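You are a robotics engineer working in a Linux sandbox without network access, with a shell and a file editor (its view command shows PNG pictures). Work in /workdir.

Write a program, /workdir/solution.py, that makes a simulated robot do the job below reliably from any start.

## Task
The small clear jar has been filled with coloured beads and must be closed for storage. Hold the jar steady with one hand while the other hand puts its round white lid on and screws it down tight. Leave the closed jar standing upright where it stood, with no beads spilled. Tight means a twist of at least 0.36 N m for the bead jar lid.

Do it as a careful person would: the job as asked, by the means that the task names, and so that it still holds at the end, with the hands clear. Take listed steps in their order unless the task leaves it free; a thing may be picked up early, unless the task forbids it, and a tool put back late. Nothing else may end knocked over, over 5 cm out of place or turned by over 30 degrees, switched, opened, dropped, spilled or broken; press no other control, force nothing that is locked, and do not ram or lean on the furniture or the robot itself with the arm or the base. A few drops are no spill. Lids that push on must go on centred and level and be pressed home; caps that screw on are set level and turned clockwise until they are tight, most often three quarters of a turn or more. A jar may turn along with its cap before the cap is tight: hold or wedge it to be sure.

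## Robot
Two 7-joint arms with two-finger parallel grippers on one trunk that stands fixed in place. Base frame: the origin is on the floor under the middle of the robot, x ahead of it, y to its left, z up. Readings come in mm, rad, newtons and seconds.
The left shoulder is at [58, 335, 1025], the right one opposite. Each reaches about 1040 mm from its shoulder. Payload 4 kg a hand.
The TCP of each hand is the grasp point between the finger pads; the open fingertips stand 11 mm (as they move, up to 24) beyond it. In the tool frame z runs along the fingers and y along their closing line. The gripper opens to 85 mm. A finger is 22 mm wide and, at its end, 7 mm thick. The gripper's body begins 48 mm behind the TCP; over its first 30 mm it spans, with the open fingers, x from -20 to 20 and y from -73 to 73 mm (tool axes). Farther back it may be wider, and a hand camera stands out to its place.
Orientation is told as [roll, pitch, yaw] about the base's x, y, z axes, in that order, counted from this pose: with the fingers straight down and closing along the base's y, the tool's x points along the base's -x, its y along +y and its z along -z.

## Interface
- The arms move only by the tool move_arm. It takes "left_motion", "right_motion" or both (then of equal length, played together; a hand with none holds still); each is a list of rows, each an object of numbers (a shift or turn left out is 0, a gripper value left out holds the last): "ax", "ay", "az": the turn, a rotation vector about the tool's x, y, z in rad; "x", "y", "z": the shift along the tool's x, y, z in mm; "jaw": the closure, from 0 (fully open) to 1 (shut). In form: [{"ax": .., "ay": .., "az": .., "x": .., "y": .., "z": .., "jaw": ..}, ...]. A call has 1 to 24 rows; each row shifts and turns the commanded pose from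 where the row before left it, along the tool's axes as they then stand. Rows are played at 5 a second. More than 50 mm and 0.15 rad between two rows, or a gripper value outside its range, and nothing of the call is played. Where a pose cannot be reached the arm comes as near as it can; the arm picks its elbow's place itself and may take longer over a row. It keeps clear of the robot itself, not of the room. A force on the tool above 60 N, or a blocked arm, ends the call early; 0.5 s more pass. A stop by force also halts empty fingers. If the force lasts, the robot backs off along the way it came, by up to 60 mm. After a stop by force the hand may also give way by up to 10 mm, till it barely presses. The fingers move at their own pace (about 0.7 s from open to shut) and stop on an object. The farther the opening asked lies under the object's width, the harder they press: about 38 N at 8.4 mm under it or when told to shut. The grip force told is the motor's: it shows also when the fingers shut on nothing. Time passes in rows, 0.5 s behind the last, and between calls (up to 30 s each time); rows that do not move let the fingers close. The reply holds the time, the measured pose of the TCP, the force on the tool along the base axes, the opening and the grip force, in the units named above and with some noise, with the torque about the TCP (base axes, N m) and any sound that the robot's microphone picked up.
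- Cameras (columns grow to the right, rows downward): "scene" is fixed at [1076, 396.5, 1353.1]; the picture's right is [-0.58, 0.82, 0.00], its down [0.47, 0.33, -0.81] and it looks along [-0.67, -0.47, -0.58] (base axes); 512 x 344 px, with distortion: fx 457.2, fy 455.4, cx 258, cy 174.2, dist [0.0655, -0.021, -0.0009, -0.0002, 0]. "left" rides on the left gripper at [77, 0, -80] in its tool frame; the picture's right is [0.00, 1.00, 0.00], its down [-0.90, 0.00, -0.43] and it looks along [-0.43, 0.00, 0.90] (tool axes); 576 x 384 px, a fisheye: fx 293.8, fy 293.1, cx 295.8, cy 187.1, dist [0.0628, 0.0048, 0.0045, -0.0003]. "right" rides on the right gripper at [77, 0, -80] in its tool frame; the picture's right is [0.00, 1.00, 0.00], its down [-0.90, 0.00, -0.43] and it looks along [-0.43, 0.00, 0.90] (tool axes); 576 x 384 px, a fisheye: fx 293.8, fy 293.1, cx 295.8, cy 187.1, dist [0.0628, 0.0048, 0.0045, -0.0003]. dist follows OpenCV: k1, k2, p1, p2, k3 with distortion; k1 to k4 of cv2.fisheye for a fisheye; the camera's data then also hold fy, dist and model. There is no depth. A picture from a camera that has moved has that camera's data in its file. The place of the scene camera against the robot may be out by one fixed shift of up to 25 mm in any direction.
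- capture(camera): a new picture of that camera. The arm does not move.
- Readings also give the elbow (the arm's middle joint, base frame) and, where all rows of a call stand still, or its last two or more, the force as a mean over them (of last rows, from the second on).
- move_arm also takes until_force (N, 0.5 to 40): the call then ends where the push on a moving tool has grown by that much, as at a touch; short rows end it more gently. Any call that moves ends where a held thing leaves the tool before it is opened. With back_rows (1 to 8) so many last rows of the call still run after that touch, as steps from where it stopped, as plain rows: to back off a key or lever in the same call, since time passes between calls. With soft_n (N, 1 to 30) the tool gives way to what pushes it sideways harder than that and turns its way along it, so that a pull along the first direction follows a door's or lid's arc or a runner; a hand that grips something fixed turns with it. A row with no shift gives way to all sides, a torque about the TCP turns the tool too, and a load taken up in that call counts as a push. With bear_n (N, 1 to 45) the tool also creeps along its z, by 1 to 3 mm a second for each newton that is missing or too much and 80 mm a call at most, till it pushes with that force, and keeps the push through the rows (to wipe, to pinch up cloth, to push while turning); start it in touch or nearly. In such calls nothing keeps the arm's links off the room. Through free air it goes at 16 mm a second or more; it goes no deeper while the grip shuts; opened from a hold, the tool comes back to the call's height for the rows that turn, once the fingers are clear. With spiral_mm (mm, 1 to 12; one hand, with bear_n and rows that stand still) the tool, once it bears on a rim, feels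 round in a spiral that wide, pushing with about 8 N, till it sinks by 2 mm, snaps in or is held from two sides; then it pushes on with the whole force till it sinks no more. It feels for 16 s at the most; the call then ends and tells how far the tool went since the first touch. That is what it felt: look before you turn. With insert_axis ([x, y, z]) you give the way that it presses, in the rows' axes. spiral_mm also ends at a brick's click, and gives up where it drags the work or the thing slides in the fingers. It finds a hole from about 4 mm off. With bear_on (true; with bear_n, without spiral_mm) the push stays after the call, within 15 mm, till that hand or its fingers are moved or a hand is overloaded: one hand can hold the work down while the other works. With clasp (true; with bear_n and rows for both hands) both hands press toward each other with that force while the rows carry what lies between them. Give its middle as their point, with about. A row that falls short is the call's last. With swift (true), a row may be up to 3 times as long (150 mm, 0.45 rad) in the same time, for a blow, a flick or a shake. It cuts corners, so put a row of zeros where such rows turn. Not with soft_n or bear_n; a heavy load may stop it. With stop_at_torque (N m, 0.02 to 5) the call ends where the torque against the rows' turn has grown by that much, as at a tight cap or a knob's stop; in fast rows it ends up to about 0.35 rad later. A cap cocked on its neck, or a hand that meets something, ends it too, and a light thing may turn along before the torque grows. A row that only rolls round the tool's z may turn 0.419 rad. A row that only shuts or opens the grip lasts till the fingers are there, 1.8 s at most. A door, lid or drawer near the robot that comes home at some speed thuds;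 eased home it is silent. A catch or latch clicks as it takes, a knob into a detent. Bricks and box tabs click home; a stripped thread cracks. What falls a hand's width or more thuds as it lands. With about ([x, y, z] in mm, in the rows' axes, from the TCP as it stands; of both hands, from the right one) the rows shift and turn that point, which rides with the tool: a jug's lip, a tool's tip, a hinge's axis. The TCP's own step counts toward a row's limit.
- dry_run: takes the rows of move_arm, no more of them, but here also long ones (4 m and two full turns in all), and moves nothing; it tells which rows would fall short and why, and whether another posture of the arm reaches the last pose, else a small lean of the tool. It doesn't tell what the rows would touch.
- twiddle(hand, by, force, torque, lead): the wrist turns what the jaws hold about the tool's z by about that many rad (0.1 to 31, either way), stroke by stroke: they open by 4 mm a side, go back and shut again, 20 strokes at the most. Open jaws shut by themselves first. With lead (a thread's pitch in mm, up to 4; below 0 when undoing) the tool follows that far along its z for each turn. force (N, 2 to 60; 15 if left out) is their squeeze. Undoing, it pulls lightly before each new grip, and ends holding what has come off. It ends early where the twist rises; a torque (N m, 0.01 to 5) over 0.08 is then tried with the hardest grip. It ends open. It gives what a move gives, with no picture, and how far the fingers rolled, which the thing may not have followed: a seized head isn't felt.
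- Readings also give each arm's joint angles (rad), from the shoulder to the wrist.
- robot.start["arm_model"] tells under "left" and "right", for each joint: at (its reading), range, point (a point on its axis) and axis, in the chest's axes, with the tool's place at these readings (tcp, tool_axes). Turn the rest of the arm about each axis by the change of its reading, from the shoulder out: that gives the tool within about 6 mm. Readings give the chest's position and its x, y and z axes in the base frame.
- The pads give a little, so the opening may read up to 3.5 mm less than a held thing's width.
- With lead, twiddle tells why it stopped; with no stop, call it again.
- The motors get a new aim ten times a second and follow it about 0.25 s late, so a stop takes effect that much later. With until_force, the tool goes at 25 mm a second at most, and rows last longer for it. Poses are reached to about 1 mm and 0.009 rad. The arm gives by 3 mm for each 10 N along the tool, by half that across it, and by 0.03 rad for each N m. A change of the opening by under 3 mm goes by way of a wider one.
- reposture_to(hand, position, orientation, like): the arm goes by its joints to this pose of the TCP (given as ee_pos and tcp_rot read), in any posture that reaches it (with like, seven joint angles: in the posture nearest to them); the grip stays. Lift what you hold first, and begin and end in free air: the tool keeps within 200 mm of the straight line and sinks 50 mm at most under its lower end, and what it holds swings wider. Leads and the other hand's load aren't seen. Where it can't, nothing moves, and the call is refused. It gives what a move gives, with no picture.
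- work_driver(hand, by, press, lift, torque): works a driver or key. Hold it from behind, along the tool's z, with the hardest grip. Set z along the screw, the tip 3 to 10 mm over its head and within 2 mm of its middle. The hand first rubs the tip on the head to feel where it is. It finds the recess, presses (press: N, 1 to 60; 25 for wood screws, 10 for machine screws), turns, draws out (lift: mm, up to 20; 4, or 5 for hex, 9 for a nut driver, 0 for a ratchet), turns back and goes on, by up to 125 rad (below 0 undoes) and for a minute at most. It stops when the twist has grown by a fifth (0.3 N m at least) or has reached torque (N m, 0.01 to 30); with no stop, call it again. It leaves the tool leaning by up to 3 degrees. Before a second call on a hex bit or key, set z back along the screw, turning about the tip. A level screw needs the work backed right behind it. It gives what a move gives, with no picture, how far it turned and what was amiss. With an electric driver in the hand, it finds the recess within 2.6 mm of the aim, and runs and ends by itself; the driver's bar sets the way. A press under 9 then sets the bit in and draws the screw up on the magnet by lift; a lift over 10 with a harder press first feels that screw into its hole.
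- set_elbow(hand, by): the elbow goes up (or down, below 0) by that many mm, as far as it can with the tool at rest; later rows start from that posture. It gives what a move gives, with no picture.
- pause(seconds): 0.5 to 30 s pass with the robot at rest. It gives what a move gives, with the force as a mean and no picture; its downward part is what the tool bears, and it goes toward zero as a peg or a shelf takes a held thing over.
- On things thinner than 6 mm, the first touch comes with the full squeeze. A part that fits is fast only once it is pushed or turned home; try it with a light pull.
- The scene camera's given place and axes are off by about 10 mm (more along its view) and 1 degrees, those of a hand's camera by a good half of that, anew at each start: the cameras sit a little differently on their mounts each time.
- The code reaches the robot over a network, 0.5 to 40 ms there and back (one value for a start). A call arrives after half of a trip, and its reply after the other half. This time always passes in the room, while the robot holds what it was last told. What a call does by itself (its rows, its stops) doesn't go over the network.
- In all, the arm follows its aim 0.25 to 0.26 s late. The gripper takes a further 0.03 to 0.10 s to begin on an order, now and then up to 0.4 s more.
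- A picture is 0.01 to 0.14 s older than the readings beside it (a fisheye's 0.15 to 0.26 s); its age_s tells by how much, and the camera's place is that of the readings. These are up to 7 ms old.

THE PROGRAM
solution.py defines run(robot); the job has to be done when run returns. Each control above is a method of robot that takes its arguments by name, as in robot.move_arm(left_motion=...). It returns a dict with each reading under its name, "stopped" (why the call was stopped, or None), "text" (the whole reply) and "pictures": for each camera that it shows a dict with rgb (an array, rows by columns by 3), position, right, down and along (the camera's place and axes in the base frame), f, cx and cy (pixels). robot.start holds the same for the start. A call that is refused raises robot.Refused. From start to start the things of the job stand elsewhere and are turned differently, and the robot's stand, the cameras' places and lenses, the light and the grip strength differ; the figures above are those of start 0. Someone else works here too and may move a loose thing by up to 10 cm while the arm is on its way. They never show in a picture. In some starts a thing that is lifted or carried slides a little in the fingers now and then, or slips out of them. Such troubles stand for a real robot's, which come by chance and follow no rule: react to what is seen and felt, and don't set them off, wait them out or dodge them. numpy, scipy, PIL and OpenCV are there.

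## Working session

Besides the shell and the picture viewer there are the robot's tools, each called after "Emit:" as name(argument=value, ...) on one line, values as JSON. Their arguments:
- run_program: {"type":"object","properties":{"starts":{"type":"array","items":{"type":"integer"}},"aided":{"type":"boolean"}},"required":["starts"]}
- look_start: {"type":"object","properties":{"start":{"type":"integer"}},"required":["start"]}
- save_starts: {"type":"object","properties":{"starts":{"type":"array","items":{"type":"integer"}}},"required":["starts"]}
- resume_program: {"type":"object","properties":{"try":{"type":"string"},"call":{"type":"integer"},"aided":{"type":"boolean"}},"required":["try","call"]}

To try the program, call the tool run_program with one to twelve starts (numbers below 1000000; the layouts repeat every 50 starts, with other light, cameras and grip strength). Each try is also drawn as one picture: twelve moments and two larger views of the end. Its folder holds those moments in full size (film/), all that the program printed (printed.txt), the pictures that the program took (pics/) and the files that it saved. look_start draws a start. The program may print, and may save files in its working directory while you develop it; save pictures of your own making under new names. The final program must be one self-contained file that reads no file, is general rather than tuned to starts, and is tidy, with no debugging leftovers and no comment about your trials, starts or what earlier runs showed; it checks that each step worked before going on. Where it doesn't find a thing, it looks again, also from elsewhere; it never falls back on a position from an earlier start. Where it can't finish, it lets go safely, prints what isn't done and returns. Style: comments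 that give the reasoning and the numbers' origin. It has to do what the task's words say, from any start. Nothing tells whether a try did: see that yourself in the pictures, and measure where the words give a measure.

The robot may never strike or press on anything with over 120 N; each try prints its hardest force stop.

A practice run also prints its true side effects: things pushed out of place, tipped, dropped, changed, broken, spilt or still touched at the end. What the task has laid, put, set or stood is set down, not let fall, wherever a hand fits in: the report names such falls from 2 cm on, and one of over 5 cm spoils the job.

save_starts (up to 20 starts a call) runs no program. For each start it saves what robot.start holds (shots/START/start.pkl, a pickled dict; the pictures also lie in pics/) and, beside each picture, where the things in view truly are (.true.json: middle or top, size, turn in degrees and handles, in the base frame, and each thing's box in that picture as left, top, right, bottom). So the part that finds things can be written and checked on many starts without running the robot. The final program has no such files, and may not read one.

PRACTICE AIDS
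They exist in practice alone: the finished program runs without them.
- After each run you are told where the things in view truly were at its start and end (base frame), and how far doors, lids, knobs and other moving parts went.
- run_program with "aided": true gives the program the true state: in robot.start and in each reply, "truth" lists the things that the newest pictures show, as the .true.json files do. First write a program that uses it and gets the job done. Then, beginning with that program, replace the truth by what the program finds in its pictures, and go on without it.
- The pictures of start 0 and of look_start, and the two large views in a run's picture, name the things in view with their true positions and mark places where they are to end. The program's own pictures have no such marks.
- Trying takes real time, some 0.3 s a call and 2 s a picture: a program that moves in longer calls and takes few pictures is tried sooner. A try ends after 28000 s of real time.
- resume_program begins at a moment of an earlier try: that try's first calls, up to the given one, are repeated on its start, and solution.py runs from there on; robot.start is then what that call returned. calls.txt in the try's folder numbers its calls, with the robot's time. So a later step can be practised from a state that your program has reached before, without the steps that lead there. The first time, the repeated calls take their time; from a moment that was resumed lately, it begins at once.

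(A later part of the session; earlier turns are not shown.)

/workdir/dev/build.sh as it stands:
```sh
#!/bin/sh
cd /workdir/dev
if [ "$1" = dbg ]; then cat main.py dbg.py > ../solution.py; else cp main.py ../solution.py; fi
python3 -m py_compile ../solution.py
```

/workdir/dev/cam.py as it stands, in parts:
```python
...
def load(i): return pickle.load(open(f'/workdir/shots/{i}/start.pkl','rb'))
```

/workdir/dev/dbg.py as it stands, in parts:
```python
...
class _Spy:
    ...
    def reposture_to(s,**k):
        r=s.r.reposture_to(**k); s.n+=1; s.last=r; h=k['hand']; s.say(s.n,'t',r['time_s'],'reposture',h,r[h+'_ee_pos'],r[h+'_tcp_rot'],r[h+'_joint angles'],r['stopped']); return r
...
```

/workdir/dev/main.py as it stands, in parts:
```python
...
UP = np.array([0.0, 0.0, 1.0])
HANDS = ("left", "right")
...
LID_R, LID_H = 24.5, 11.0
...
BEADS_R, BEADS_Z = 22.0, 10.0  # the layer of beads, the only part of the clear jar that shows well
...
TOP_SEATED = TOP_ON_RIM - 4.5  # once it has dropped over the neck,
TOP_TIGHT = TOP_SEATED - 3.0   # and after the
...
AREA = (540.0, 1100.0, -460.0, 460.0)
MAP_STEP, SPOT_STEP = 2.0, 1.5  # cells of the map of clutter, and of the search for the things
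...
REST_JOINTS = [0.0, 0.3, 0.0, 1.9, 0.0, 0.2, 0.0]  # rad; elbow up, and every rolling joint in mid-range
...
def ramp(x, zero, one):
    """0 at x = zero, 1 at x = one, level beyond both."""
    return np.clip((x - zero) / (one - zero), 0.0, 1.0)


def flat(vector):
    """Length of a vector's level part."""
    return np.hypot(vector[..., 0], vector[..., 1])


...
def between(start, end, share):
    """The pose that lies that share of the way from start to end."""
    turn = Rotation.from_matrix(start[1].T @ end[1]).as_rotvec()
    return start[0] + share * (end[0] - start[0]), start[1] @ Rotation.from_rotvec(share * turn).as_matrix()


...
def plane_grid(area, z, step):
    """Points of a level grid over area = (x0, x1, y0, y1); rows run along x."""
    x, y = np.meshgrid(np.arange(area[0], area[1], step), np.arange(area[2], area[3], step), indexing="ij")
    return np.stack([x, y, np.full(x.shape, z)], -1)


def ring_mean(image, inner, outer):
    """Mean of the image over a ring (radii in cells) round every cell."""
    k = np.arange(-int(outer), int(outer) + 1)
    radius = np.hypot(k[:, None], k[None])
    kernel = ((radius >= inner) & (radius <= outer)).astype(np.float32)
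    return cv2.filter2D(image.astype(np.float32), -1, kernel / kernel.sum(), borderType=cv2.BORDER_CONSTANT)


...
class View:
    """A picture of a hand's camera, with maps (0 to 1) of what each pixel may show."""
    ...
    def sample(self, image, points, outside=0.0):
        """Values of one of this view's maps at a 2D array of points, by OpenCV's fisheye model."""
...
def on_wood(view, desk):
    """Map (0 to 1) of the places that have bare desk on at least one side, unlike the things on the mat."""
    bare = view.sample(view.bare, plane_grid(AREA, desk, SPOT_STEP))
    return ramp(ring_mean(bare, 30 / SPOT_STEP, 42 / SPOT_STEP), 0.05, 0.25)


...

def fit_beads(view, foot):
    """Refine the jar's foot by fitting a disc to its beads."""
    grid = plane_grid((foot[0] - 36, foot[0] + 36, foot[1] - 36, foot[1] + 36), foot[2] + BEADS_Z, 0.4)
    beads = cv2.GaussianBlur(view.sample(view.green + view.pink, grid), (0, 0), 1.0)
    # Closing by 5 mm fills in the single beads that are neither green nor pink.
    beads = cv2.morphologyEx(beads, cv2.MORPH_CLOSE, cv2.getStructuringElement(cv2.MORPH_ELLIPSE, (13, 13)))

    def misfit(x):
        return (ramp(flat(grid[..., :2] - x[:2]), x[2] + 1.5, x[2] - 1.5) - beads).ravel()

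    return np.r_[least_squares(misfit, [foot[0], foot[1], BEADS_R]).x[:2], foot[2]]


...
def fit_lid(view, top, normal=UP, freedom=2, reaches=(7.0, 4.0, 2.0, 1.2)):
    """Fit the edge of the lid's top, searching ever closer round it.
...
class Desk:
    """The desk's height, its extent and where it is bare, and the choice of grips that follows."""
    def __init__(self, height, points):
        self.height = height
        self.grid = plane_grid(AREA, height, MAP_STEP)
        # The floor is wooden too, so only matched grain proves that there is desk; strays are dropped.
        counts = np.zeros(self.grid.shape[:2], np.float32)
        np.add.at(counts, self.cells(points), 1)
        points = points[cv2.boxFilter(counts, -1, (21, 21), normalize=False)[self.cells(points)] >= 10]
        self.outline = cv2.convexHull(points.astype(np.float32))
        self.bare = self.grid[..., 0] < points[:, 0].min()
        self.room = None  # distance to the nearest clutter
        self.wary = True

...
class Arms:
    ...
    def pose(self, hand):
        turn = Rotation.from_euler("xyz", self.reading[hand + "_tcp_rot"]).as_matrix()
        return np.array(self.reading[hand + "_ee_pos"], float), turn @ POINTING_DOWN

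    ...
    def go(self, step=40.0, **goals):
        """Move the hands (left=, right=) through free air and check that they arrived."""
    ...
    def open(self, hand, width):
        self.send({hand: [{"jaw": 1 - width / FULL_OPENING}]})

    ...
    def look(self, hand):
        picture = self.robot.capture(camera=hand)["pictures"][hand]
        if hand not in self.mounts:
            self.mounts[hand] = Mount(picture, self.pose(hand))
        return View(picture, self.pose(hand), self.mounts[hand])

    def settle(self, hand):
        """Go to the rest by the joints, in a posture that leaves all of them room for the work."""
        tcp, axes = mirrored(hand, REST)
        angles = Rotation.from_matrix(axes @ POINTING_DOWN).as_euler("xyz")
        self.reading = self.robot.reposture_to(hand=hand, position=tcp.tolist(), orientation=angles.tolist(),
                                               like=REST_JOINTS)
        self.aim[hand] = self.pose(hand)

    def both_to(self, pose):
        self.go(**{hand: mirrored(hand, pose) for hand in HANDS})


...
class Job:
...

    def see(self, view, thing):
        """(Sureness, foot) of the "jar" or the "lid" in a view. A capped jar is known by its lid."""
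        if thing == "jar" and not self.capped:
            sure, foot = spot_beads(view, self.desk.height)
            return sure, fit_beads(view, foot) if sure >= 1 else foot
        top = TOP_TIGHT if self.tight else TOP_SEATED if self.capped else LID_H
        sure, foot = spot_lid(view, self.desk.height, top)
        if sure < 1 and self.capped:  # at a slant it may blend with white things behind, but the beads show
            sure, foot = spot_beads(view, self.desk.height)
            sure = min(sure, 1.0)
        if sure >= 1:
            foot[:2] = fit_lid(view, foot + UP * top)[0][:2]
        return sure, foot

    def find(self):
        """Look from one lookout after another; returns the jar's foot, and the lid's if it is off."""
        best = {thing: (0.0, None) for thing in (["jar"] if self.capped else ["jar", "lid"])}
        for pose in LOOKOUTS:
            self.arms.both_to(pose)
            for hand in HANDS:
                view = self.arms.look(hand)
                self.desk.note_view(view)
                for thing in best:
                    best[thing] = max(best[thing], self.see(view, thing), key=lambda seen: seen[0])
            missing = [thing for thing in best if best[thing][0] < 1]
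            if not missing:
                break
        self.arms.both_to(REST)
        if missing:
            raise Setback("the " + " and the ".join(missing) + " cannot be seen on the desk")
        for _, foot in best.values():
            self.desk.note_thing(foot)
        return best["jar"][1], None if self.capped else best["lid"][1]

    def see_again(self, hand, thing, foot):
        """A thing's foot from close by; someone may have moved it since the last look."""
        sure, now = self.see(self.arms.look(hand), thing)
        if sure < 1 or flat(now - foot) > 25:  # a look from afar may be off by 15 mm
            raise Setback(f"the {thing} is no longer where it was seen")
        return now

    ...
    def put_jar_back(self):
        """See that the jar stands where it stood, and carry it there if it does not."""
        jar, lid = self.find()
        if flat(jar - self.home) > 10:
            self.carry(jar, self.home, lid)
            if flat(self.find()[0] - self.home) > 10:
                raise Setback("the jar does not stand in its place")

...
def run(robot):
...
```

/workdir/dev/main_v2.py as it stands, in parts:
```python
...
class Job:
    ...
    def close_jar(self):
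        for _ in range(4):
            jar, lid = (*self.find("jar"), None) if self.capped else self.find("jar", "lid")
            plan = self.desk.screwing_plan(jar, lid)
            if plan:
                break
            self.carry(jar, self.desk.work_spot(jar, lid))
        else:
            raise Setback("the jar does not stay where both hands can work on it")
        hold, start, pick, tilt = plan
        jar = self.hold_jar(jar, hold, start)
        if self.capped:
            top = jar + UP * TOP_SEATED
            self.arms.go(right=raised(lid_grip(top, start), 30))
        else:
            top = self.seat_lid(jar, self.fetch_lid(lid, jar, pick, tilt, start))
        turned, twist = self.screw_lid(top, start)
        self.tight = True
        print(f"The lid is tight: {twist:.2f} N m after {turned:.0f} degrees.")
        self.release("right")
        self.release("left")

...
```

```bash
cd /workdir && for s in 101 102 107 108; do echo "== $s"; grep -n -B9 -A3 "^## Setback" runs/022_start$s/trace.txt | grep -v "  err " | cut -c1-230; done
```

```text
== 101
134-57 t 97.7 r 2 p [865.9, -97.1, 824.4] F [-0.6, -0.4, -0.1] T [0.0, 0.04, 0.02] w 49.1 31.5 j [ 0.2  0.4  1.8 -1.7]  
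136-58 shot right jar[799.0, 100.0, 828.0] y-32.0 t0 lid[871.0, -91.0, 806.0] y-90.0 t0
137-      fit [872.08 -90.3  810.84] [0. 0.] 0.75
138-      fit [871.7  -90.87 813.27] [0. 0.] 1.0
139-59 t 99.5 r 6 p [866.1, -97.2, 890.6] F [-0.7, -0.9, -0.3] T [-0.02, -0.02, -0.01] w 49.1 31.5 j [ 0.3  0.5  1.9 -1.8]  
141-60 t 101.3 r 10 p [826.6, 16.1, 890.9] F [-0.6, 1.2, 0.0] T [-0.05, -0.02, -0.05] w 0.0 24.1 j [ 0.4  0.5  1.9 -1.8] stopped in row 7 (right hand): the held thing left the tool 
143:## Setback: a move was stopped: stopped in row 7 (right hand): the held thing left the tool; the commanded pose is now the measured one
144-61 t 102.9 r 2 p [827.2, 15.4, 891.3] F [-0.5, -0.1, 0.5] T [-0.01, -0.03, -0.02] w 66.4 0.0 j [ 0.4  0.5  1.9 -1.8]  
146-62 t 104.0 r 3 p [827.4, 15.6, 912.1] F [0.1, -0.6, -0.2] T [0.01, -0.01, -0.02] w 66.4 0.1 j [ 0.4  0.5  1.9 -1.8]  
== 102
379-   >> see ['jar'] -> (1.0, array([933.91, 247.84, 801.26])) 0.2s
380-155 shot right jar[934.0, 249.0, 828.0] y145.0 t0 lid[934.0, 249.0, 854.0] y32.0 t0
381-      fit [ 686.76 -269.67  860.76] [0. 0.] 0.62
382-   >> see ['jar'] -> (np.float32(1.0754744), array([ 686.76, -269.67,  801.26])) 0.1s
383-156 t 237.0 l 6 p [639.7, 360.4, 1059.8] F [0.6, 0.2, 0.4] T [0.01, 0.0, 0.01] w 85.0 0.1 j [-0.2 -0.1 -0.1  0.2]  
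384-156 t 237.0 r 6 p [640.0, -359.6, 1060.1] F [0.5, 0.6, -0.2] T [0.03, -0.03, 0.0] w 84.7 0.1 j [-0.2 -0.2 -0.1  0.2]  
387-   >> find [] -> (array([ 686.76, -269.67,  801.26]), None) 0.3s
388:## Setback: the jar does not stand in its place
389-157 t 238.2 r 2 p [640.0, -359.5, 1060.1] F [0.0, 0.0, -0.4] T [0.02, -0.02, 0.0] w 65.9 0.1 j [-0.2 -0.2 -0.1  0.2]  
391-158 t 239.1 r 2 p [640.0, -359.5, 1060.0] F [-0.4, 0.3, 0.1] T [-0.02, 0.04, -0.02] w 65.9 0.1 j [-0.2 -0.2 -0.1  0.2]  
== 107
374-      fit [ 894.67 -112.04  859.41] [0. 0.] 0.85
375-   >> see ['jar'] -> (1.0, array([ 894.67, -112.04,  799.91])) 0.2s
376-153 shot right jar[895.0, -120.0, 828.0] y-21.0 t0 lid[895.0, -120.0, 854.0] y34.0 t0
377-   >> see ['jar'] -> (np.float32(0.8302174), array([ 889.5 , -121.  ,  799.91])) 0.1s
378-154 t 243.4 l 6 p [640.3, 359.8, 1060.0] F [0.4, 0.5, -0.5] T [0.04, -0.02, 0.03] w 85.2 0.0 j [-0.2 -0.1 -0.1  0.2]  
379-154 t 243.4 r 6 p [638.4, -360.6, 1059.6] F [-0.7, -0.5, -0.3] T [0.0, 0.03, 0.02] w 85.5 0.1 j [-0.2 -0.2 -0.1  0.2]  
382-   >> find [] -> (array([ 894.67, -112.04,  799.91]), None) 0.4s
383:## Setback: the jar does not stand in its place
384-155 t 244.5 r 2 p [638.4, -360.5, 1059.5] F [0.1, 0.7, 0.6] T [0.0, -0.02, -0.03] w 66.4 0.0 j [-0.2 -0.1 -0.1  0.2]  
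386-156 t 245.5 r 2 p [638.4, -360.4, 1059.4] F [-0.7, -0.1, -0.1] T [0.02, 0.01, 0.03] w 66.4 0.0 j [-0.2 -0.1 -0.1  0.2]  
== 108
312-## The lid is tight: 0.57 N m after 268 degrees.
313-125 t 182.8 r 2 p [774.6, 153.3, 871.3] F [-0.2, 0.3, -0.6] T [0.03, 0.0, 0.01] w 65.8 0.0 j [ 0.7  0.3  2.3 -2.4]  
315-126 t 184.1 r 4 p [774.1, 153.0, 913.5] F [1.4, -0.4, -0.5] T [-0.01, -0.04, -0.01] w 65.8 0.1 j [ 0.7  0.4  2.3 -2.5]  
317-127 t 187.7 r 15 p [635.2, -356.7, 1059.6] F [0.3, 0.7, 0.0] T [-0.03, -0.01, -0.07] w 65.8 0.0 j [ 0.5  0.7  2.4 -2.4]  
319-128 t 188.8 r 2 p [635.2, -356.7, 1059.1] F [0.2, -0.5, 0.0] T [0.04, 0.01, -0.01] w 85.1 0.0 j [ 0.5  0.7  2.4 -2.4]  
321:## Setback: it found no way there; nothing moved
322-129 t 189.9 r 2 p [635.2, -356.7, 1059.1] F [-0.3, -0.3, 0.4] T [-0.01, 0.01, -0.02] w 65.9 0.1 j [ 0.5  0.7  2.4 -2.4]  
324-130 t 190.8 r 2 p [635.2, -356.7, 1059.1] F [0.2, 0.3, 0.6] T [0.01, 0.01, -0.03] w 65.9 0.1 j [ 0.5  0.7  2.4 -2.4]  
```

```bash
cd /workdir && sed -n 321,345p runs/022_start108/trace.txt | grep -v "  err " | cut -c1-200; grep -n -i "refus\|no way" runs/022_start108/calls.txt | cut -c1-300; python3 - <<'E'
import pickle,numpy as np
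from PIL import Image
log=pickle.load(open('/workdir/runs/022_start102/log.pkl','rb'))
e=[x for x in log if x['n'] in(154,155)]
W=Image.new('RGB',(1152,384))
for i,x in enumerate(e): W.paste(Image.fromarray(np.uint8(x['pic']['rgb'])),(576*i,0))
W.resize((1728,576),Image.LANCZOS).save('/tmp/v.png')
log=pickle.load(open('/workdir/runs/022_start108/log.pkl','rb'))
E
grep -A3 "^127 \|^128 " runs/022_start108/calls.txt | cut -c1-200 | head
```

```text
## Setback: it found no way there; nothing moved
129 t 189.9 r 2 p [635.2, -356.7, 1059.1] F [-0.3, -0.3, 0.4] T [-0.01, 0.01, -0.02] w 65.9 0.1 j [ 0.5  0.7  2.4 -2.4]  
130 t 190.8 r 2 p [635.2, -356.7, 1059.1] F [0.2, 0.3, 0.6] T [0.01, 0.01, -0.03] w 65.9 0.1 j [ 0.5  0.7  2.4 -2.4]  
131 t 192.1 r 2 p [635.2, -356.7, 1059.1] F [-0.1, 0.0, 0.0] T [-0.03, 0.0, 0.0] w 85.4 0.1 j [ 0.5  0.7  2.4 -2.4]  
132 t 200.4 reposture right [639.8, -360.1, 1059.7] [0.003, 0.784, -3.142] [-0.157, 0.22, -0.089, 1.874, -0.122, 0.271, 0.182] None
133 t 201.6 l 24 p [780.1, 168.4, 826.7] F [0.6, -0.2, 0.0] T [-0.07, -0.02, -0.01] w 46.5 23.4 j [-0.5 -1.3  0.1  1.7] stopped in row 3 (left hand): TOUCH 
134 t 202.7 l 2 p [780.0, 168.4, 826.6] F [0.3, -0.6, -0.2] T [0.0, 0.02, -0.02] w 66.7 0.0 j [-0.5 -1.3  0.1  1.7]  
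135 t 204.4 l 6 p [780.5, 168.4, 912.4] F [-0.3, -0.4, 0.8] T [0.02, 0.0, -0.02] w 66.1 0.0 j [-0.5 -1.3  0.1  1.6]  
136 t 207.7 l 13 p [639.8, 359.5, 1059.3] F [0.5, -0.1, 0.5] T [-0.01, -0.01, 0.0] w 66.5 0.1 j [-0.2 -0.2 -0.1  0.1]  
137 t 208.8 l 2 p [640.1, 358.6, 1058.3] F [-0.3, 0.2, 0.1] T [-0.02, 0.02, -0.01] w 85.2 0.1 j [-0.2 -0.2 -0.1  0.1]  
138 t 209.7 reposture left [640.0, 359.7, 1060.5] [0.005, 0.786, -3.135] [-0.178, 0.22, -0.112, 1.874, -0.127, 0.267, 0.185] None
   >> let_go [] -> None 0.0s
139 t 211.4 l 6 p [640.6, 198.3, 1019.6] F [0.0, -1.3, 0.7] T [-0.02, 0.01, -0.03] w 85.2 0.0 j [ 0.1 -0.2 -0.1  0.2]  
139 t 211.4 r 6 p [639.4, -199.3, 1020.0] F [-1.0, -0.3, 0.1] T [-0.01, 0.0, 0.0] w 85.4 0.1 j [ 0.1 -0.2 -0.1  0.2]  
140 shot left jar[782.0, 160.0, 828.0] y-55.0 t0 lid[782.0, 160.0, 854.0] y24.0 t0
127 187.7 s move_arm
128 188.8 s move_arm
129 189.9 s move_arm
130 190.8 s move_arm
131 192.1 s move_arm
```

View /tmp/v.png

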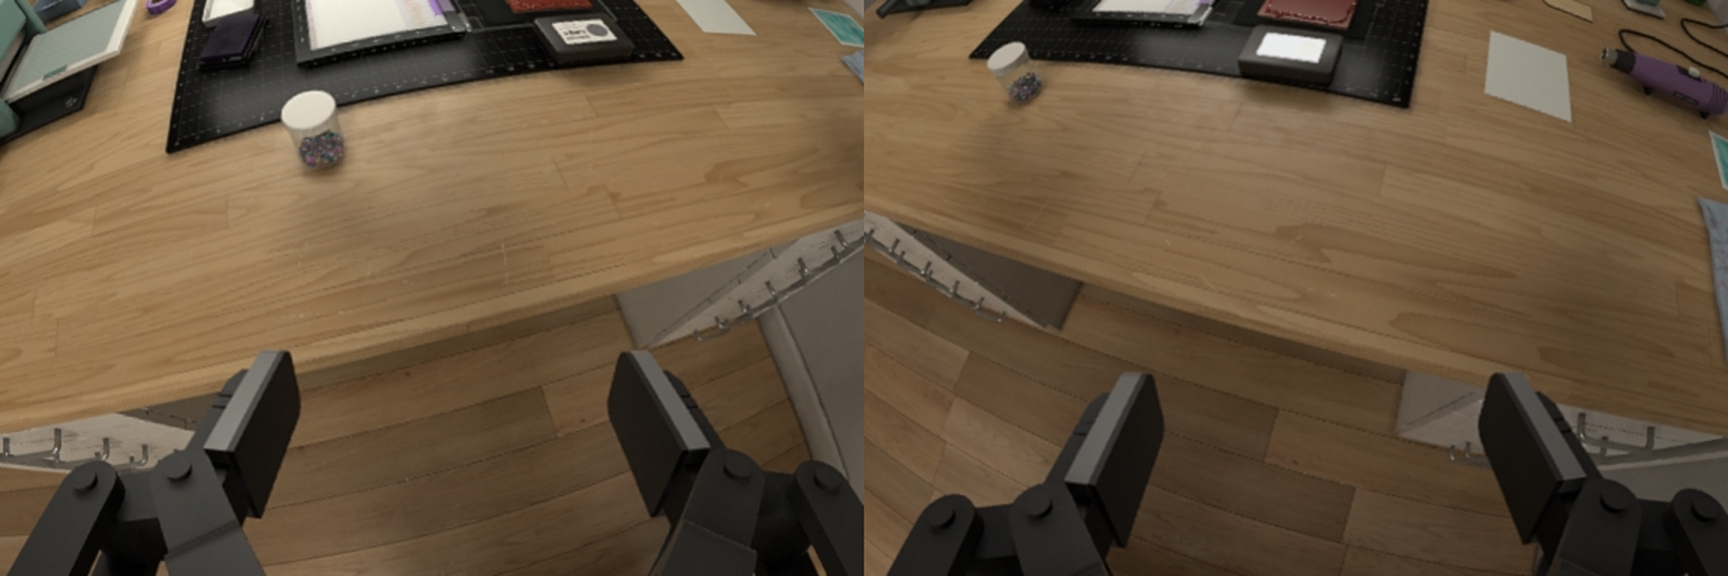

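```bash
cd /workdir && grep -l "left the tool" runs/*/trace.txt; for f in $(grep -l "left the tool" runs/*/trace.txt); do echo $f; grep -B8 -m1 "left the tool" $f | grep -v "  err \|  fit" | cut -c1-150 | tail -4;  grep -A60 -m1 "left the tool" $f | grep -m1 "shot" | cut -c1-150; done; grep -n "on_wood\|spot_beads\|spot_lid" dev/main.py
```

```text
runs/014_start16/trace.txt
runs/014_start19/trace.txt
runs/020_start63/trace.txt
runs/022_start101/trace.txt
runs/014_start16/trace.txt
223 t 271.3 r 15 p [767.3, -44.4, 825.1] F [-0.1, -0.2, 0.3] T [0.0, 0.0, 0.01] w 61.7 0.0 j [ 0.6  0.8  1.3 -1.4]  
224 t 272.9 r 2 p [767.3, -44.3, 825.3] F [0.3, 0.6, 0.1] T [-0.01, -0.02, 0.01] w 49.5 32.8 j [ 0.6  0.8  1.3 -1.4]  
225 shot right jar[792.0, 134.0, 828.0] y-105.0 t1 lid[771.0, -40.0, 806.0] y-90.0 t0
226 t 275.4 r 6 p [767.3, -45.5, 890.8] F [1.3, 0.2, -0.1] T [-0.04, 0.0, -0.01] w 0.2 25.9 j [ 0.6  0.9  1.5 -1.5] stopped in row 6 (right hand): the
237 shot left jar[792.0, 135.0, 828.0] y-105.0 t0 lid[759.0, -57.0, 805.0] y-82.0 t0
runs/014_start19/trace.txt
59 shot right jar[782.0, 160.0, 828.0] y-1.0 t0 lid[868.0, -87.0, 806.0] y-88.0 t0
60 t 97.2 r 6 p [860.1, -96.3, 886.1] F [1.0, 0.7, -0.9] T [0.03, 0.02, 0.02] w 49.2 20.8 j [ 0.3  0.5  1.9 -1.7]  
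61 t 98.1 r 2 p [863.9, -96.8, 890.5] F [0.1, 0.9, -0.9] T [-0.01, 0.02, -0.02] w 49.2 20.9 j [ 0.3  0.5  1.9 -1.8]  
62 t 100.5 r 12 p [801.5, 80.7, 892.8] F [-0.9, 1.7, 0.2] T [-0.14, -0.07, -0.08] w 0.0 16.9 j [ 0.5  0.4  1.9 -1.8] stopped in row 10 (right hand): t
75 shot left jar[782.0, 160.0, 828.0] y-1.0 t0 lid[832.0, 4.0, 805.0] y-76.0 t0
runs/020_start63/trace.txt
1388 t 1507.7 r 8 p [765.4, 35.4, 889.7] F [0.6, 0.1, -0.6] T [-0.02, 0.0, 0.01] w 47.9 26.2 j [-0.  -0.8  0.1  1.1]  
1389 t 1508.6 r 2 p [765.3, 35.6, 895.2] F [-0.4, -0.1, -0.7] T [0.0, -0.03, 0.04] w 47.9 26.7 j [-0.  -0.8  0.1  1.1]  
1390 t 1510.1 r 5 p [747.0, -55.0, 896.1] F [0.4, -0.4, -0.1] T [0.0, -0.03, -0.01] w 47.9 25.1 j [-0.2 -0.7  0.1  0.7]  
1391 t 1511.3 r 5 p [748.2, -53.3, 868.9] F [0.1, 0.8, -0.9] T [0.02, -0.08, 0.01] w 0.0 19.0 j [-0.2 -0.7  0.1  0.7] stopped in row 4 (right hand): t
1404 shot left jar[763.0, 41.0, 828.0] y-81.0 t0 lid[742.0, -38.0, 805.0] y47.0 t180
runs/022_start101/trace.txt
57 t 97.7 r 2 p [865.9, -97.1, 824.4] F [-0.6, -0.4, -0.1] T [0.0, 0.04, 0.02] w 49.1 31.5 j [ 0.2  0.4  1.8 -1.7]  
58 shot right jar[799.0, 100.0, 828.0] y-32.0 t0 lid[871.0, -91.0, 806.0] y-90.0 t0
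59 t 99.5 r 6 p [866.1, -97.2, 890.6] F [-0.7, -0.9, -0.3] T [-0.02, -0.02, -0.01] w 49.1 31.5 j [ 0.3  0.5  1.9 -1.8]  
60 t 101.3 r 10 p [826.6, 16.1, 890.9] F [-0.6, 1.2, 0.0] T [-0.05, -0.02, -0.05] w 0.0 24.1 j [ 0.4  0.5  1.9 -1.8] stopped in row 7 (right hand): th
73 shot right jar[799.0, 100.0, 828.0] y-31.0 t0 lid[861.0, -70.0, 805.0] y-83.0 t0
270:def on_wood(view, desk):
276:def spot_beads(view, desk):
282:    score *= ramp(np.minimum(greens, pinks), 0.0, 0.04) * on_wood(view, desk)
287:def spot_lid(view, desk, top):
291:    score = (ring_mean(white, 0, radius - 0.7) - 1.5 * ring_mean(white, radius + 2.7, radius + 8)) * on_wood(view, desk)
645:            sure, foot = spot_beads(view, self.desk.height)
648:        sure, foot = spot_lid(view, self.desk.height, top)
650:            sure, foot = spot_beads(view, self.desk.height)
688:        sure, foot = spot_lid(view, self.desk.height, TOP_SEATED)
```

```bash
cd /workdir && python3 - <<'E'
s=open('dev/main.py').read()
def rep(a,b):
    global s
    assert s.count(a)==1,(s.count(a),a)
    s=s.replace(a,b)
a=s.index("def on_wood(");b=s.index("def fit_beads(")
s=s[:a]+'''def on_wood(view, desk):
    """Map (0 to 1) of the places on the desk that have bare wood on at least one side, unlike those on the mat."""
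    grid = plane_grid(AREA, desk.height, SPOT_STEP)
    wood = ring_mean(view.sample(view.bare, grid), 30 / SPOT_STEP, 42 / SPOT_STEP)
    return ramp(wood, 0.05, 0.25) * (grid[..., 0] > desk.front)


def spot_beads(view, desk):
    """Best match for a disc of green and pink specks: (sureness, 1 at the threshold; the jar's foot)."""
    grid, radius = plane_grid(AREA, desk.height + BEADS_Z, SPOT_STEP), BEADS_R / SPOT_STEP
    green, pink = view.sample(view.green, grid), view.sample(view.pink, grid)
    greens, pinks = ring_mean(green, 0, radius), ring_mean(pink, 0, radius)
    score = greens + pinks - ring_mean(green + pink, radius + 2, radius + 8)
    score *= ramp(np.minimum(greens, pinks), 0.0, 0.04) * on_wood(view, desk)
    best = np.unravel_index(score.argmax(), score.shape)
    return score[best] / 0.2, grid[best] - UP * BEADS_Z  # beads score 0.3 to 0.7, other things under 0.1


def spot_lid(view, desk, top):
    """Best match for a white disc whose top is that high: (sureness, 1 at the threshold; foot)."""
    grid, radius = plane_grid(AREA, desk.height + top - LID_H / 2, SPOT_STEP), LID_R / SPOT_STEP
    white = view.sample(view.white, grid)
    score = ring_mean(white, 0, radius - 0.7) - 1.5 * ring_mean(white, radius + 2.7, radius + 8)
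    score *= on_wood(view, desk)
    best = np.unravel_index(score.argmax(), score.shape)
    return score[best] / 0.7, np.r_[grid[best][:2], desk.height]  # the lid scores 0.85 to 1, labels up to 0.55


'''+s[b:]
rep('''        self.bare = self.grid[..., 0] < points[:, 0].min()
''','''        self.front = points[:, 0].min()
        self.bare = self.grid[..., 0] < self.front
''')
a=s.index("    def see(self, view, thing):");b=s.index("    def find(self):")
s=s[:a]+'''    def see(self, view, thing):
        """(Sureness, foot) of the "jar" or the "lid" in a view."""
        sure, foot = spot_beads(view, self.desk) if thing == "jar" else (0.0, None)
        if thing == "jar" and not self.capped:
            return sure, fit_beads(view, foot) if sure >= 1 else foot
        # A capped jar is known by its beads where they show, and else by its lid, which also places it better.
        top = TOP_TIGHT if self.tight else TOP_SEATED if self.capped else LID_H
        lid_sure, lid = spot_lid(view, self.desk, top)
        if lid_sure >= 1 and (sure < 1 or flat(lid - foot) < 25):
            return sure + lid_sure, fit_lid(view, lid + UP * top)[0] - UP * top
        return sure, foot

'''+s[b:]
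rep("spot_lid(view, self.desk.height, TOP_SEATED)","spot_lid(view, self.desk, TOP_SEATED)")
a=s.index("        self.reading = self.robot.reposture_to(");b=s.index("    def both_to(")
s=s[:a]+'''        for _ in range(4):
            try:
                self.reading = self.robot.reposture_to(hand=hand, position=tcp.tolist(), orientation=angles.tolist(),
                                                       like=REST_JOINTS)
                self.aim[hand] = self.pose(hand)
                return
            except self.robot.Refused:  # the robot found no way; it may from a little nearer
                self.go(**{hand: between(self.aim[hand], (tcp, axes), 0.25)})

'''+s[b:]
rep('''            if flat(self.find()[0] - self.home) > 10:
''','''            if flat(self.find()[0] - self.home) > 15:  # what a look from afar may be off by
''')
open('dev/main.py','w').write(s)
E
cat > dev/t38.py <<'E'
# offline check of see() on logged views
import sys,glob,pickle,numpy as np
sys.path.insert(0,'/workdir/dev')
from multiprocessing import Pool
from mkset import *
import main
class J(Job):
    def __init__(s): s.capped=s.tight=False
def one(run):
    try: d=load(run)
    except Exception as e: return [('ERR',run,str(e))]
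    j=J(); j.desk=Desk((d['left'][1]+d['right'][1])/2,np.vstack([d['left'][2],d['right'][2]])); out=[('front',run,j.desk.front)]
    for cam in HANDS:
        for e,p,m in d[cam][0][6:]:
            T={t['name']:t for t in e['read'].get('truth',[])}
            if min(e['last'][h+'_width'] for h in HANDS)<60 or 'bead jar' not in T: continue
            v=View(e['pic'],p,m); L=T.get('bead jar lid'); j.capped=j.tight=L is not None and L['centre'][2]>850
            if L is None: continue
            far=p[0][2]>1000
            for thing in (['jar'] if j.capped else ['jar','lid']):
                if not far and not j.capped: continue
                s,f=j.see(v,thing); tr=T['bead jar' if thing=='jar' else 'bead jar lid']['centre']
                out.append((('capped' if j.capped else thing)+('far' if far else 'near'),run[-13:],e['n'],s,flat(f-np.array(tr)) if s>=1 else np.nan))
    return out
if __name__=='__main__':
    runs=[r for a in sys.argv[1:] for r in sorted(glob.glob('/workdir/runs/%s_start*'%a))]
    with Pool(4) as P: out=sum(P.map(one,runs),[])
    print('front',sorted(round(o[2]) for o in out if o[0]=='front'),[o for o in out if o[0]=='ERR'])
    for k in ('jarfar','lidfar','cappedfar','cappednear'):
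        a=np.array([o[3:] for o in out if o[0]==k],float)
        print(k,len(a),'seen',(a[:,0]>=1).sum(),'sure',np.percentile(a[a[:,0]>=1,0],[0,10,50]).round(2),'err',np.nanpercentile(a[:,1],[50,90,100]).round(1),[(o[1],o[2],round(o[3],2),round(o[4])) for o in out if o[0]==k and o[4]>11])
E
cd dev && time python3 t38.py 017 018 021 022
```

```text
front [643, 644, 644, 645, 647, 648, 648, 649, 651, 685, 686, 686, 687, 690, 690, 690, 691, 692, 692, 693, 694, 695, 696, 732, 733, 733, 736, 736, 736, 737, 737, 737, 738, 739, 739, 739, 740, 740, 741, 741, 741, 742] []
jarfar 146 seen 101 sure [1.01 1.2  1.96] err [ 4.8 11.2 16.3] [('s/017_start20', 22, np.float32(1.59), 11), ('s/017_start21', 22, np.float32(1.97), 12), ('s/018_start28', 23, np.float32(1.47), 16), ('s/018_start29', 41, np.float32(1.73), 11), ('s/018_start52', 22, np.float32(1.54), 11), ('s/018_start52', 43, np.float32(1.28), 13), ('s/021_start71', 22, np.float32(1.83), 16), ('s/021_start72', 22, np.float32(1.26), 12), ('s/021_start76', 44, np.float32(1.01), 14), ('s/022_start78', 23, np.float32(1.42), 15), ('s/022_start79', 23, np.float32(1.08), 12)]
lidfar 146 seen 146 sure [1.17 1.27 1.37] err [1.7 3.8 8.3] []
cappedfar 154 seen 129 sure [1.08 1.28 1.8 ] err [  2.    4.4 396.6] [('s/018_start53', 129, np.float32(1.87), 397)]
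cappednear 83 seen 68 sure [1.4  1.53 1.83] err [2.5 6.3 9.3] []
real	3m26.711s
user	6m32.551s
sys	0m15.077s
```

```bash
cd /workdir && python3 - <<'E'
s=open('dev/main.py').read()
def rep(a,b):
    global s
    assert s.count(a)==1,(s.count(a),a)
    s=s.replace(a,b)
rep('''        self.front = points[:, 0].min()
        self.bare = self.grid[..., 0] < self.front
''','''        self.front = points[:, 0].min() - 20  # the matches end some 40 mm short of the desk's edge
        self.bare = self.grid[..., 0] < points[:, 0].min()
''')
rep('''        if lid_sure >= 1 and (sure < 1 or flat(lid - foot) < 25):
            return sure + lid_sure, fit_lid(view, lid + UP * top)[0] - UP * top
''','''        agree = thing == "jar" and flat(lid - foot) < 25
        if lid_sure >= 1 and (sure < 1 or agree):
            return lid_sure + sure * agree, fit_lid(view, lid + UP * top)[0] - UP * top
''')
open('dev/main.py','w').write(s)
E
cd dev && cat > t39.py <<'E'
from t38 import *
from PIL import Image
run='/workdir/runs/018_start53'; d=load(run)
j=J(); j.desk=Desk((d['left'][1]+d['right'][1])/2,np.vstack([d['left'][2],d['right'][2]])); j.capped=j.tight=True
W=Image.new('RGB',(1152,384))
for cam in HANDS:
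    for e,p,m in d[cam][0][6:]:
        if e['n']>110:
            v=View(e['pic'],p,m); print(cam,e['n'],p[0],spot_beads(v,j.desk),spot_lid(v,j.desk,TOP_TIGHT),fit_lid(v,spot_lid(v,j.desk,TOP_TIGHT)[1]+UP*TOP_TIGHT)[2],[t['centre'] for t in e['read']['truth'] if 'bead' in t['name']])
            if e['n'] in (128,129): W.paste(Image.fromarray(np.uint8(e['pic']['rgb'])),(576*(e['n']-128),0))
W.resize((1728,576),Image.LANCZOS).save('/tmp/v.png')
for run in ('/workdir/runs/021_start65','/workdir/runs/021_start66','/workdir/runs/021_start67'): print([o[2:] for o in one(run) if o[0]=='cappednear'])
E
python3 t39.py
```

```text
left 128 [ 640.3  200.4 1021.1] (np.float32(0.02304529), array([699.        , 221.        , 800.72777402])) (np.float32(1.4171026), array([714.        , 227.        , 800.72777402])) 1.0 [[714.0, 227.0, 828.0], [714.0, 227.0, 854.0]]
right 129 [ 638.7 -202.  1022.8] (np.float32(0.56235594), array([715.5       , 228.5       , 800.72777402])) (np.float32(1.3052367), array([1063.5       ,  438.5       ,  800.72777402])) 0.7222222222222222 [[714.0, 227.0, 828.0], [714.0, 227.0, 854.0]]
[(145, np.float32(1.51901), np.float64(0.7957780575629911))]
[]
[(155, np.float32(1.5754982), np.float64(0.9316367356715874))]
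```

View /tmp/v.png

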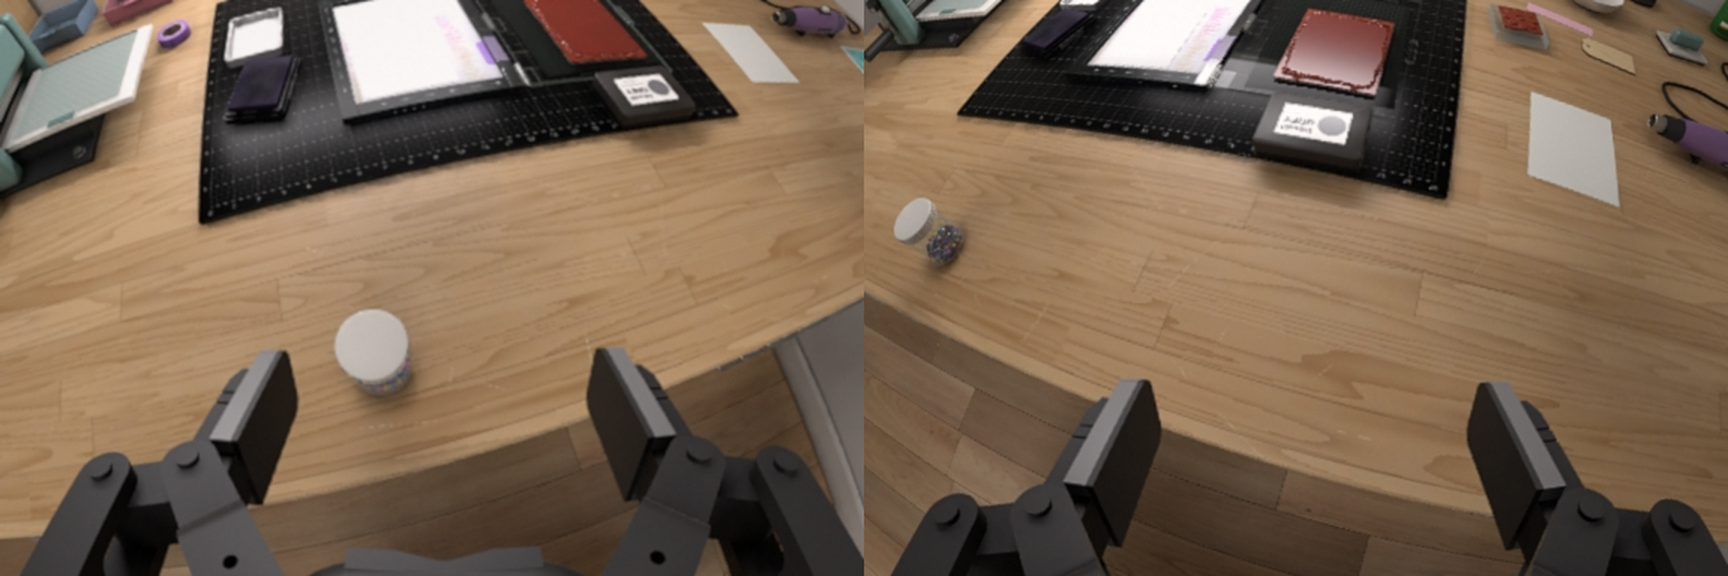

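```bash
cd /workdir && python3 - <<'E'
s=open('dev/main.py').read()
def rep(a,b):
    global s
    assert s.count(a)==1,(s.count(a),a)
    s=s.replace(a,b)
rep('''    white = view.sample(view.white, grid)
    score = ring_mean(white, 0, radius - 0.7) - 1.5 * ring_mean(white, radius + 2.7, radius + 8)
''','''    white, maybe_white = (view.sample(view.white, grid, unseen) for unseen in (0.0, 1.0))
    score = ring_mean(white, 0, radius - 0.7) - 1.5 * ring_mean(maybe_white, radius + 2.7, radius + 8)
''')
open('dev/main.py','w').write(s)
E
cd dev && cat > mkviews.py <<'E'
# cache of calibrated free-hand views with truth: dev/views/<run>.pkl
import sys,glob,pickle,os
from mkset import *
def one(run):
    o='/workdir/dev/views/'+os.path.basename(run)+'.pkl'
    if os.path.exists(o): return
    d=load(run); desk=Desk((d['left'][1]+d['right'][1])/2,np.vstack([d['left'][2],d['right'][2]])); V=[]; last={}
    ev=sorted([(e['n'],cam,e,p,m) for cam in HANDS for e,p,m in d[cam][0]],key=lambda x:x[0])
    for n,cam,e,p,m in ev:
        for t in e['read'].get('truth',[]): last[t['name']]=t['centre']
        T={t['name']:t['centre'] for t in e['read'].get('truth',[])}
        if min(e['last'][h+'_width'] for h in HANDS)<60 and e['last'][cam+'_width']<60: continue
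        if e['last']['right_width']<55: continue
        V.append(dict(n=n,cam=cam,pic=e['pic'],pose=p,mount=m,jar=last.get('bead jar'),lid=last.get('bead jar lid'),inview=list(T),held=e['last']['left_width']<55))
    pickle.dump((desk,V),open(o,'wb'))
if __name__=='__main__':
    os.makedirs('/workdir/dev/views',exist_ok=True)
    runs=[r for a in sys.argv[1:] for r in sorted(glob.glob('/workdir/runs/%s_start*'%a))]
    with Pool(4) as P: P.map(one,runs)
E
export OMP_NUM_THREADS=1 OPENBLAS_NUM_THREADS=1; time python3 mkviews.py 016 017 018 021 022
cat > t40.py <<'E'
import sys,glob,pickle,numpy as np,main,cv2
from main import *
from multiprocessing import Pool
cv2.setNumThreads(1)
def one(f):
    desk,V=pickle.load(open(f,'rb')); out=[]; ow=main.on_wood
    for x in V:
        if x['lid'] is None or x['jar'] is None: continue
        v=View(x['pic'],x['pose'],x['mount']); capped=x['lid'][2]>850; top=TOP_TIGHT if capped else LID_H
        g=plane_grid(AREA,desk.height,SPOT_STEP); w=ow(v,desk); near=flat(g-np.array(x['lid']))<45
        kind=('capped' if capped else 'loose')+('1' if x['pose'][0][2]>1000 else 'cal' if x['n']<22 else 'near')
        r=[]
        for mask in (near,~near):
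            main.on_wood=lambda a,b:w*mask
            s,foot=spot_lid(v,desk,top); r+=[s,fit_lid(v,foot+UP*top)[2] if s>.7 else 0]
        main.on_wood=ow
        out.append((kind,f[6:-4],x['n'],x['cam'],*r))
    return out
if __name__=='__main__':
    with Pool(4) as P: out=sum(P.map(one,sorted(glob.glob('views/*.pkl'))),[])
    pickle.dump(out,open('/tmp/t40.pkl','wb'))
    for k in sorted({o[0] for o in out}):
        a=np.array([o[4:] for o in out if o[0]==k],float); ok=a[:,0]>=1
        print(k,len(a),'true seen',ok.sum(),'share',np.percentile(a[ok,1],[0,2,10,50]).round(2),'false',[(o[1],o[2],round(float(o[6]),2),round(o[7],2)) for o in out if o[0]==k and o[6]>.9])
    print([(o[1],o[2],round(float(o[4]),2)) for o in out if o[0].endswith('near') and o[4]<1.15 and o[0][0]=='c'])
E
time python3 t40.py
```

```text
capped1 162 true seen 121 share [0.71 0.73 0.81 0.96] false [('017_start20', 152, 0.94, np.float64(0.79)), ('017_start20', 172, 0.94, np.float64(0.71)), ('017_start20', 173, 0.97, np.float64(0.64)), ('018_start50', 119, 0.98, np.float64(0.72)), ('021_start70', 154, 0.93, np.float64(0.69)), ('022_start103', 135, 0.98, np.float64(0.69)), ('022_start103', 153, 1.02, np.float64(0.72)), ('022_start77', 128, 1.11, np.float64(0.74))]
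cappednear 85 true seen 37 share [0.81 0.81 0.83 0.99] false [('018_start52', 141, 0.94, np.float64(0.72)), ('022_start102', 141, 0.93, np.float64(0.72)), ('022_start103', 140, 1.05, np.float64(0.85)), ('022_start107', 139, 0.9, np.float64(0.72)), ('022_start108', 145, 0.94, np.float64(0.67))]
loose1 244 true seen 244 share [0.69 0.73 0.81 0.96] false []
loosecal 440 true seen 347 share [0.65 0.74 0.82 0.99] false []
loosenear 188 true seen 110 share [0.67 0.7  0.76 0.96] false []
[('017_start21', 159, -0.0), ('017_start21', 160, 0.63), ('017_start21', 162, -0.0), ('017_start21', 163, -0.0), ('017_start21', 165, -0.0), ('017_start21', 166, 0.46), ('017_start21', 168, 0.62), ('017_start21', 169, 1.05), ('017_start21', 171, -0.0), ('017_start21', 172, 0.56), ('017_start21', 186, -0.0), ('017_start21', 187, 0.63), ('017_start21', 189, -0.0), ('017_start21', 190, -0.0), ('017_start21', 192, -0.0), ('017_start21', 193, 0.47), ('017_start21', 195, 0.61), ('017_start21', 196, 1.04), ('017_start21', 198, -0.0), ('017_start21', 199, 0.57), ('017_start21', 213, -0.0), ('017_start21', 214, 0.64), ('017_start21', 216, -0.0), ('017_start21', 217, -0.0), ('017_start21', 219, -0.0), ('017_start21', 220, 0.46), ('017_start21', 222, 0.6), ('017_start21', 223, 1.01), ('017_start21', 225, -0.0), ('017_start21', 226, 0.55), ('017_start21', 240, -0.0), ('017_start21', 241, 0.61), ('017_start21', 243, -0.0), ('017_start21', 244, -0.0), ('017_start21', 246, -0.0), ('017_start21', 247, 0.45), ('017_start21', 249, 0.62), ('017_start21', 250, 0.98), ('017_start21', 252, -0.0), ('017_start21', 253, 0.54), ('017_start21', 267, -0.0), ('017_start21', 268, 0.68), ('017_start21', 270, -0.0), ('017_start21', 271, -0.0), ('017_start21', 273, -0.0), ('017_start21', 274, 0.46), ('017_start21', 276, 0.61),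 ('017_start21', 277, 1.03), ('017_start21', 279, -0.0), ('017_start21', 280, 0.5), ('018_start57', 158, -0.0), ('018_start57', 159, 1.07), ('022_start106', 160, -0.0)]
real	1m54.836s
user	3m28.068s
sys	0m14.541s

real	1m30.770s
user	2m43.336s
sys	0m14.801s
```

```bash
cd /workdir && python3 - <<'E'
s=open('dev/main.py').read()
def rep(a,b):
    global s
    assert s.count(a)==1,(s.count(a),a)
    s=s.replace(a,b)
a=s.index("def on_wood(");b=s.index("def fit_beads(")
s=s[:a]+'''def like_beads(view, desk):
    """Map of how much each place shows a disc of green and pink specks; 1 is enough to be sure."""
    grid, radius = plane_grid(AREA, desk.height + BEADS_Z, SPOT_STEP), BEADS_R / SPOT_STEP
    green, pink = view.sample(view.green, grid), view.sample(view.pink, grid)
    greens, pinks = ring_mean(green, 0, radius), ring_mean(pink, 0, radius)
    score = greens + pinks - ring_mean(green + pink, radius + 2, radius + 8)
    return score * ramp(np.minimum(greens, pinks), 0.0, 0.04) / 0.2  # beads give 0.3 to 0.7, other things under 0.1


def like_lid(view, desk, top):
    """Map of how much each place shows a white disc whose top is that high; 1 is enough to be sure."""
    grid, radius = plane_grid(AREA, desk.height + top - LID_H / 2, SPOT_STEP), LID_R / SPOT_STEP
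    white, maybe_white = (view.sample(view.white, grid, unseen) for unseen in (0.0, 1.0))
    score = ring_mean(white, 0, radius - 0.7) - 1.5 * ring_mean(maybe_white, radius + 2.7, radius + 8)
    return np.maximum(score, 0.0) / 0.7  # the lid gives 0.85 to 1, labels up to 0.55


def best_place(view, desk, likeness):
    """(Sureness, foot) of a map's best place on the desk with bare wood beside it, unlike those on the mat."""
    grid = plane_grid(AREA, desk.height, SPOT_STEP)
    wood = ring_mean(view.sample(view.bare, grid), 30 / SPOT_STEP, 42 / SPOT_STEP)
    likeness = likeness * ramp(wood, 0.05, 0.25) * (grid[..., 0] > desk.front)
    best = np.unravel_index(likeness.argmax(), likeness.shape)
    return likeness[best], grid[best]


'''+s[b:]
a=s.index("    def see(self, view, thing):");b=s.index("    def find(self):")
s=s[:a]+'''    def see(self, view, thing):
        """(Sureness, foot) of the "jar" or the "lid" in a view."""
        desk = self.desk
        if thing == "jar" and not self.capped:
            sure, foot = best_place(view, desk, like_beads(view, desk))
            return sure, fit_beads(view, foot) if sure >= 1 else foot
        top = TOP_TIGHT if self.tight else TOP_SEATED if self.capped else LID_H
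        likeness = like_lid(view, desk, top)
        if self.capped:  # from above the lid hides the beads, and at a slant it may blend with white things
            likeness = (likeness + like_beads(view, desk)) / 1.2
        sure, foot = best_place(view, desk, likeness)
        return sure, fit_lid(view, foot + UP * top)[0] - UP * top if sure >= 1 else foot

'''+s[b:]
rep("spot_lid(view, self.desk, TOP_SEATED)","best_place(view, self.desk, like_lid(view, self.desk, TOP_SEATED))")
open('dev/main.py','w').write(s)
E
cd dev && cat > t40.py <<'E'
import sys,glob,pickle,numpy as np,main,cv2
from main import *
from multiprocessing import Pool
cv2.setNumThreads(1)
def one(f):
    desk,V=pickle.load(open(f,'rb')); out=[]
    for x in V:
        if x['lid'] is None or x['jar'] is None or x['lid'][2]<850 or x['n']>185 and 'start21' in f: continue
        v=View(x['pic'],x['pose'],x['mount']); top=TOP_TIGHT
        g=plane_grid(AREA,desk.height,SPOT_STEP); near=flat(g-np.array(x['lid']))<45
        kind='first' if x['pose'][0][2]>1000 else 'hover' if x['pose'][0][2]<925 else 'other'
        L,B=like_lid(v,desk,top),like_beads(v,desk)
        s,foot=best_place(v,desk,(L+B)*near); err=flat(fit_lid(v,foot+UP*top)[0]-np.array(x['lid']))
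        out.append((kind,f[6:-4],x['n'],x['cam'],s,best_place(v,desk,(L+B)*~near)[0],err,flat(foot-np.array(x['lid']))))
    return out
if __name__=='__main__':
    with Pool(4) as P: out=sum(P.map(one,sorted(glob.glob('views/*.pkl'))),[])
    pickle.dump(out,open('/tmp/t40.pkl','wb'))
    for k in sorted({o[0] for o in out}):
        a=np.array([o[4:] for o in out if o[0]==k],float); ok=a[:,0]>=1.2
        print(k,len(a),'true seen',ok.sum(),np.percentile(a[:,0],[0,5,25,50]).round(2),'err',np.percentile(a[ok,2],[50,90,100]).round(1),'false',np.sort(a[:,1])[-6:].round(2))
    f=[o for o in out if o[0]=='first']
    b=[(max(p[4],q[4]),max(p[5],q[5]),p[1],p[2]) for p,q in zip(f,f[1:]) if p[1]==q[1] and q[2]==p[2]+1]
    print([(round(float(x[0]),2),round(float(x[1]),2),*x[2:]) for x in sorted(b)[:8]])
E
export OMP_NUM_THREADS=1 OPENBLAS_NUM_THREADS=1; time python3 t40.py
```

```text
first 156 true seen 140 [0.5  1.08 1.42 1.65] err [1.8 4.1 8.1] false [0.94 0.97 0.98 0.98 1.02 1.11]
hover 31 true seen 31 [1.24 1.27 1.49 1.54] err [1.  1.8 2.7] false [0.9  0.9  0.93 0.94 0.94 1.05]
other 14 true seen 11 [0.   0.05 1.78 2.05] err [ 2.1 16.7 16.7] false [0.69 0.75 0.77 0.77 0.77 0.82]
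[(1.08, 0.85, '018_start56', 155), (1.09, 0.88, '021_start69', 161), (1.09, 0.86, '021_start75', 128), (1.22, 0.86, '018_start51', 156), (1.25, 0.86, '017_start24', 156), (1.28, 0.85, '017_start25', 225), (1.39, 0.86, '016_start19', 157), (1.42, 0.87, '022_start106', 156)]
real	0m21.860s
user	0m37.503s
sys	0m4.399s
```

```bash
cd /workdir && python3 - <<'E'
s=open('dev/main.py').read()
def rep(a,b):
    global s
    assert s.count(a)==1,(s.count(a),a)
    s=s.replace(a,b)
a=s.index("def best_place(");b=s.index("def fit_beads(")
s=s[:a]+'''def best_place(view, desk, likeness, expected=None):
    """(Sureness, foot) of a map's best place on the desk with bare wood beside it, unlike those on the mat."""
    grid = plane_grid(AREA, desk.height, SPOT_STEP)
    wood = ring_mean(view.sample(view.bare, grid), 30 / SPOT_STEP, 42 / SPOT_STEP)
    likeness = likeness * ramp(wood, 0.05, 0.25) * (grid[..., 0] > desk.front)
    if expected is not None:  # nothing else counts then, and a fifth less is enough
        likeness = likeness * (flat(grid - expected) < 40) / 0.8
    best = np.unravel_index(likeness.argmax(), likeness.shape)
    return likeness[best], grid[best]


'''+s[b:]
a=s.index("    def see(self, view, thing):");b=s.index("    def find(self):")
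s=s[:a]+'''    def see(self, view, thing, expected=None):
        """(Sureness, foot) of the "jar" or the "lid" in a view."""
        desk = self.desk
        if thing == "jar" and not self.capped:
            sure, foot = best_place(view, desk, like_beads(view, desk), expected)
            return sure, fit_beads(view, foot) if sure >= 1 else foot
        top = TOP_TIGHT if self.tight else TOP_SEATED if self.capped else LID_H
        likeness = like_lid(view, desk, top)
        if self.capped:  # from above the lid hides the beads, and at a slant it may blend with white things
            likeness = (likeness + like_beads(view, desk)) / 1.2  # a label at that height can give 1.1
        sure, foot = best_place(view, desk, likeness, expected)
        return sure, fit_lid(view, foot + UP * top)[0] - UP * top if sure >= 1 else foot

'''+s[b:]
rep("sure, now = self.see(self.arms.look(hand), thing)","sure, now = self.see(self.arms.look(hand), thing, foot)")
open('dev/main.py','w').write(s)
E
sh dev/build.sh dbg
```

```text
(no output)
```

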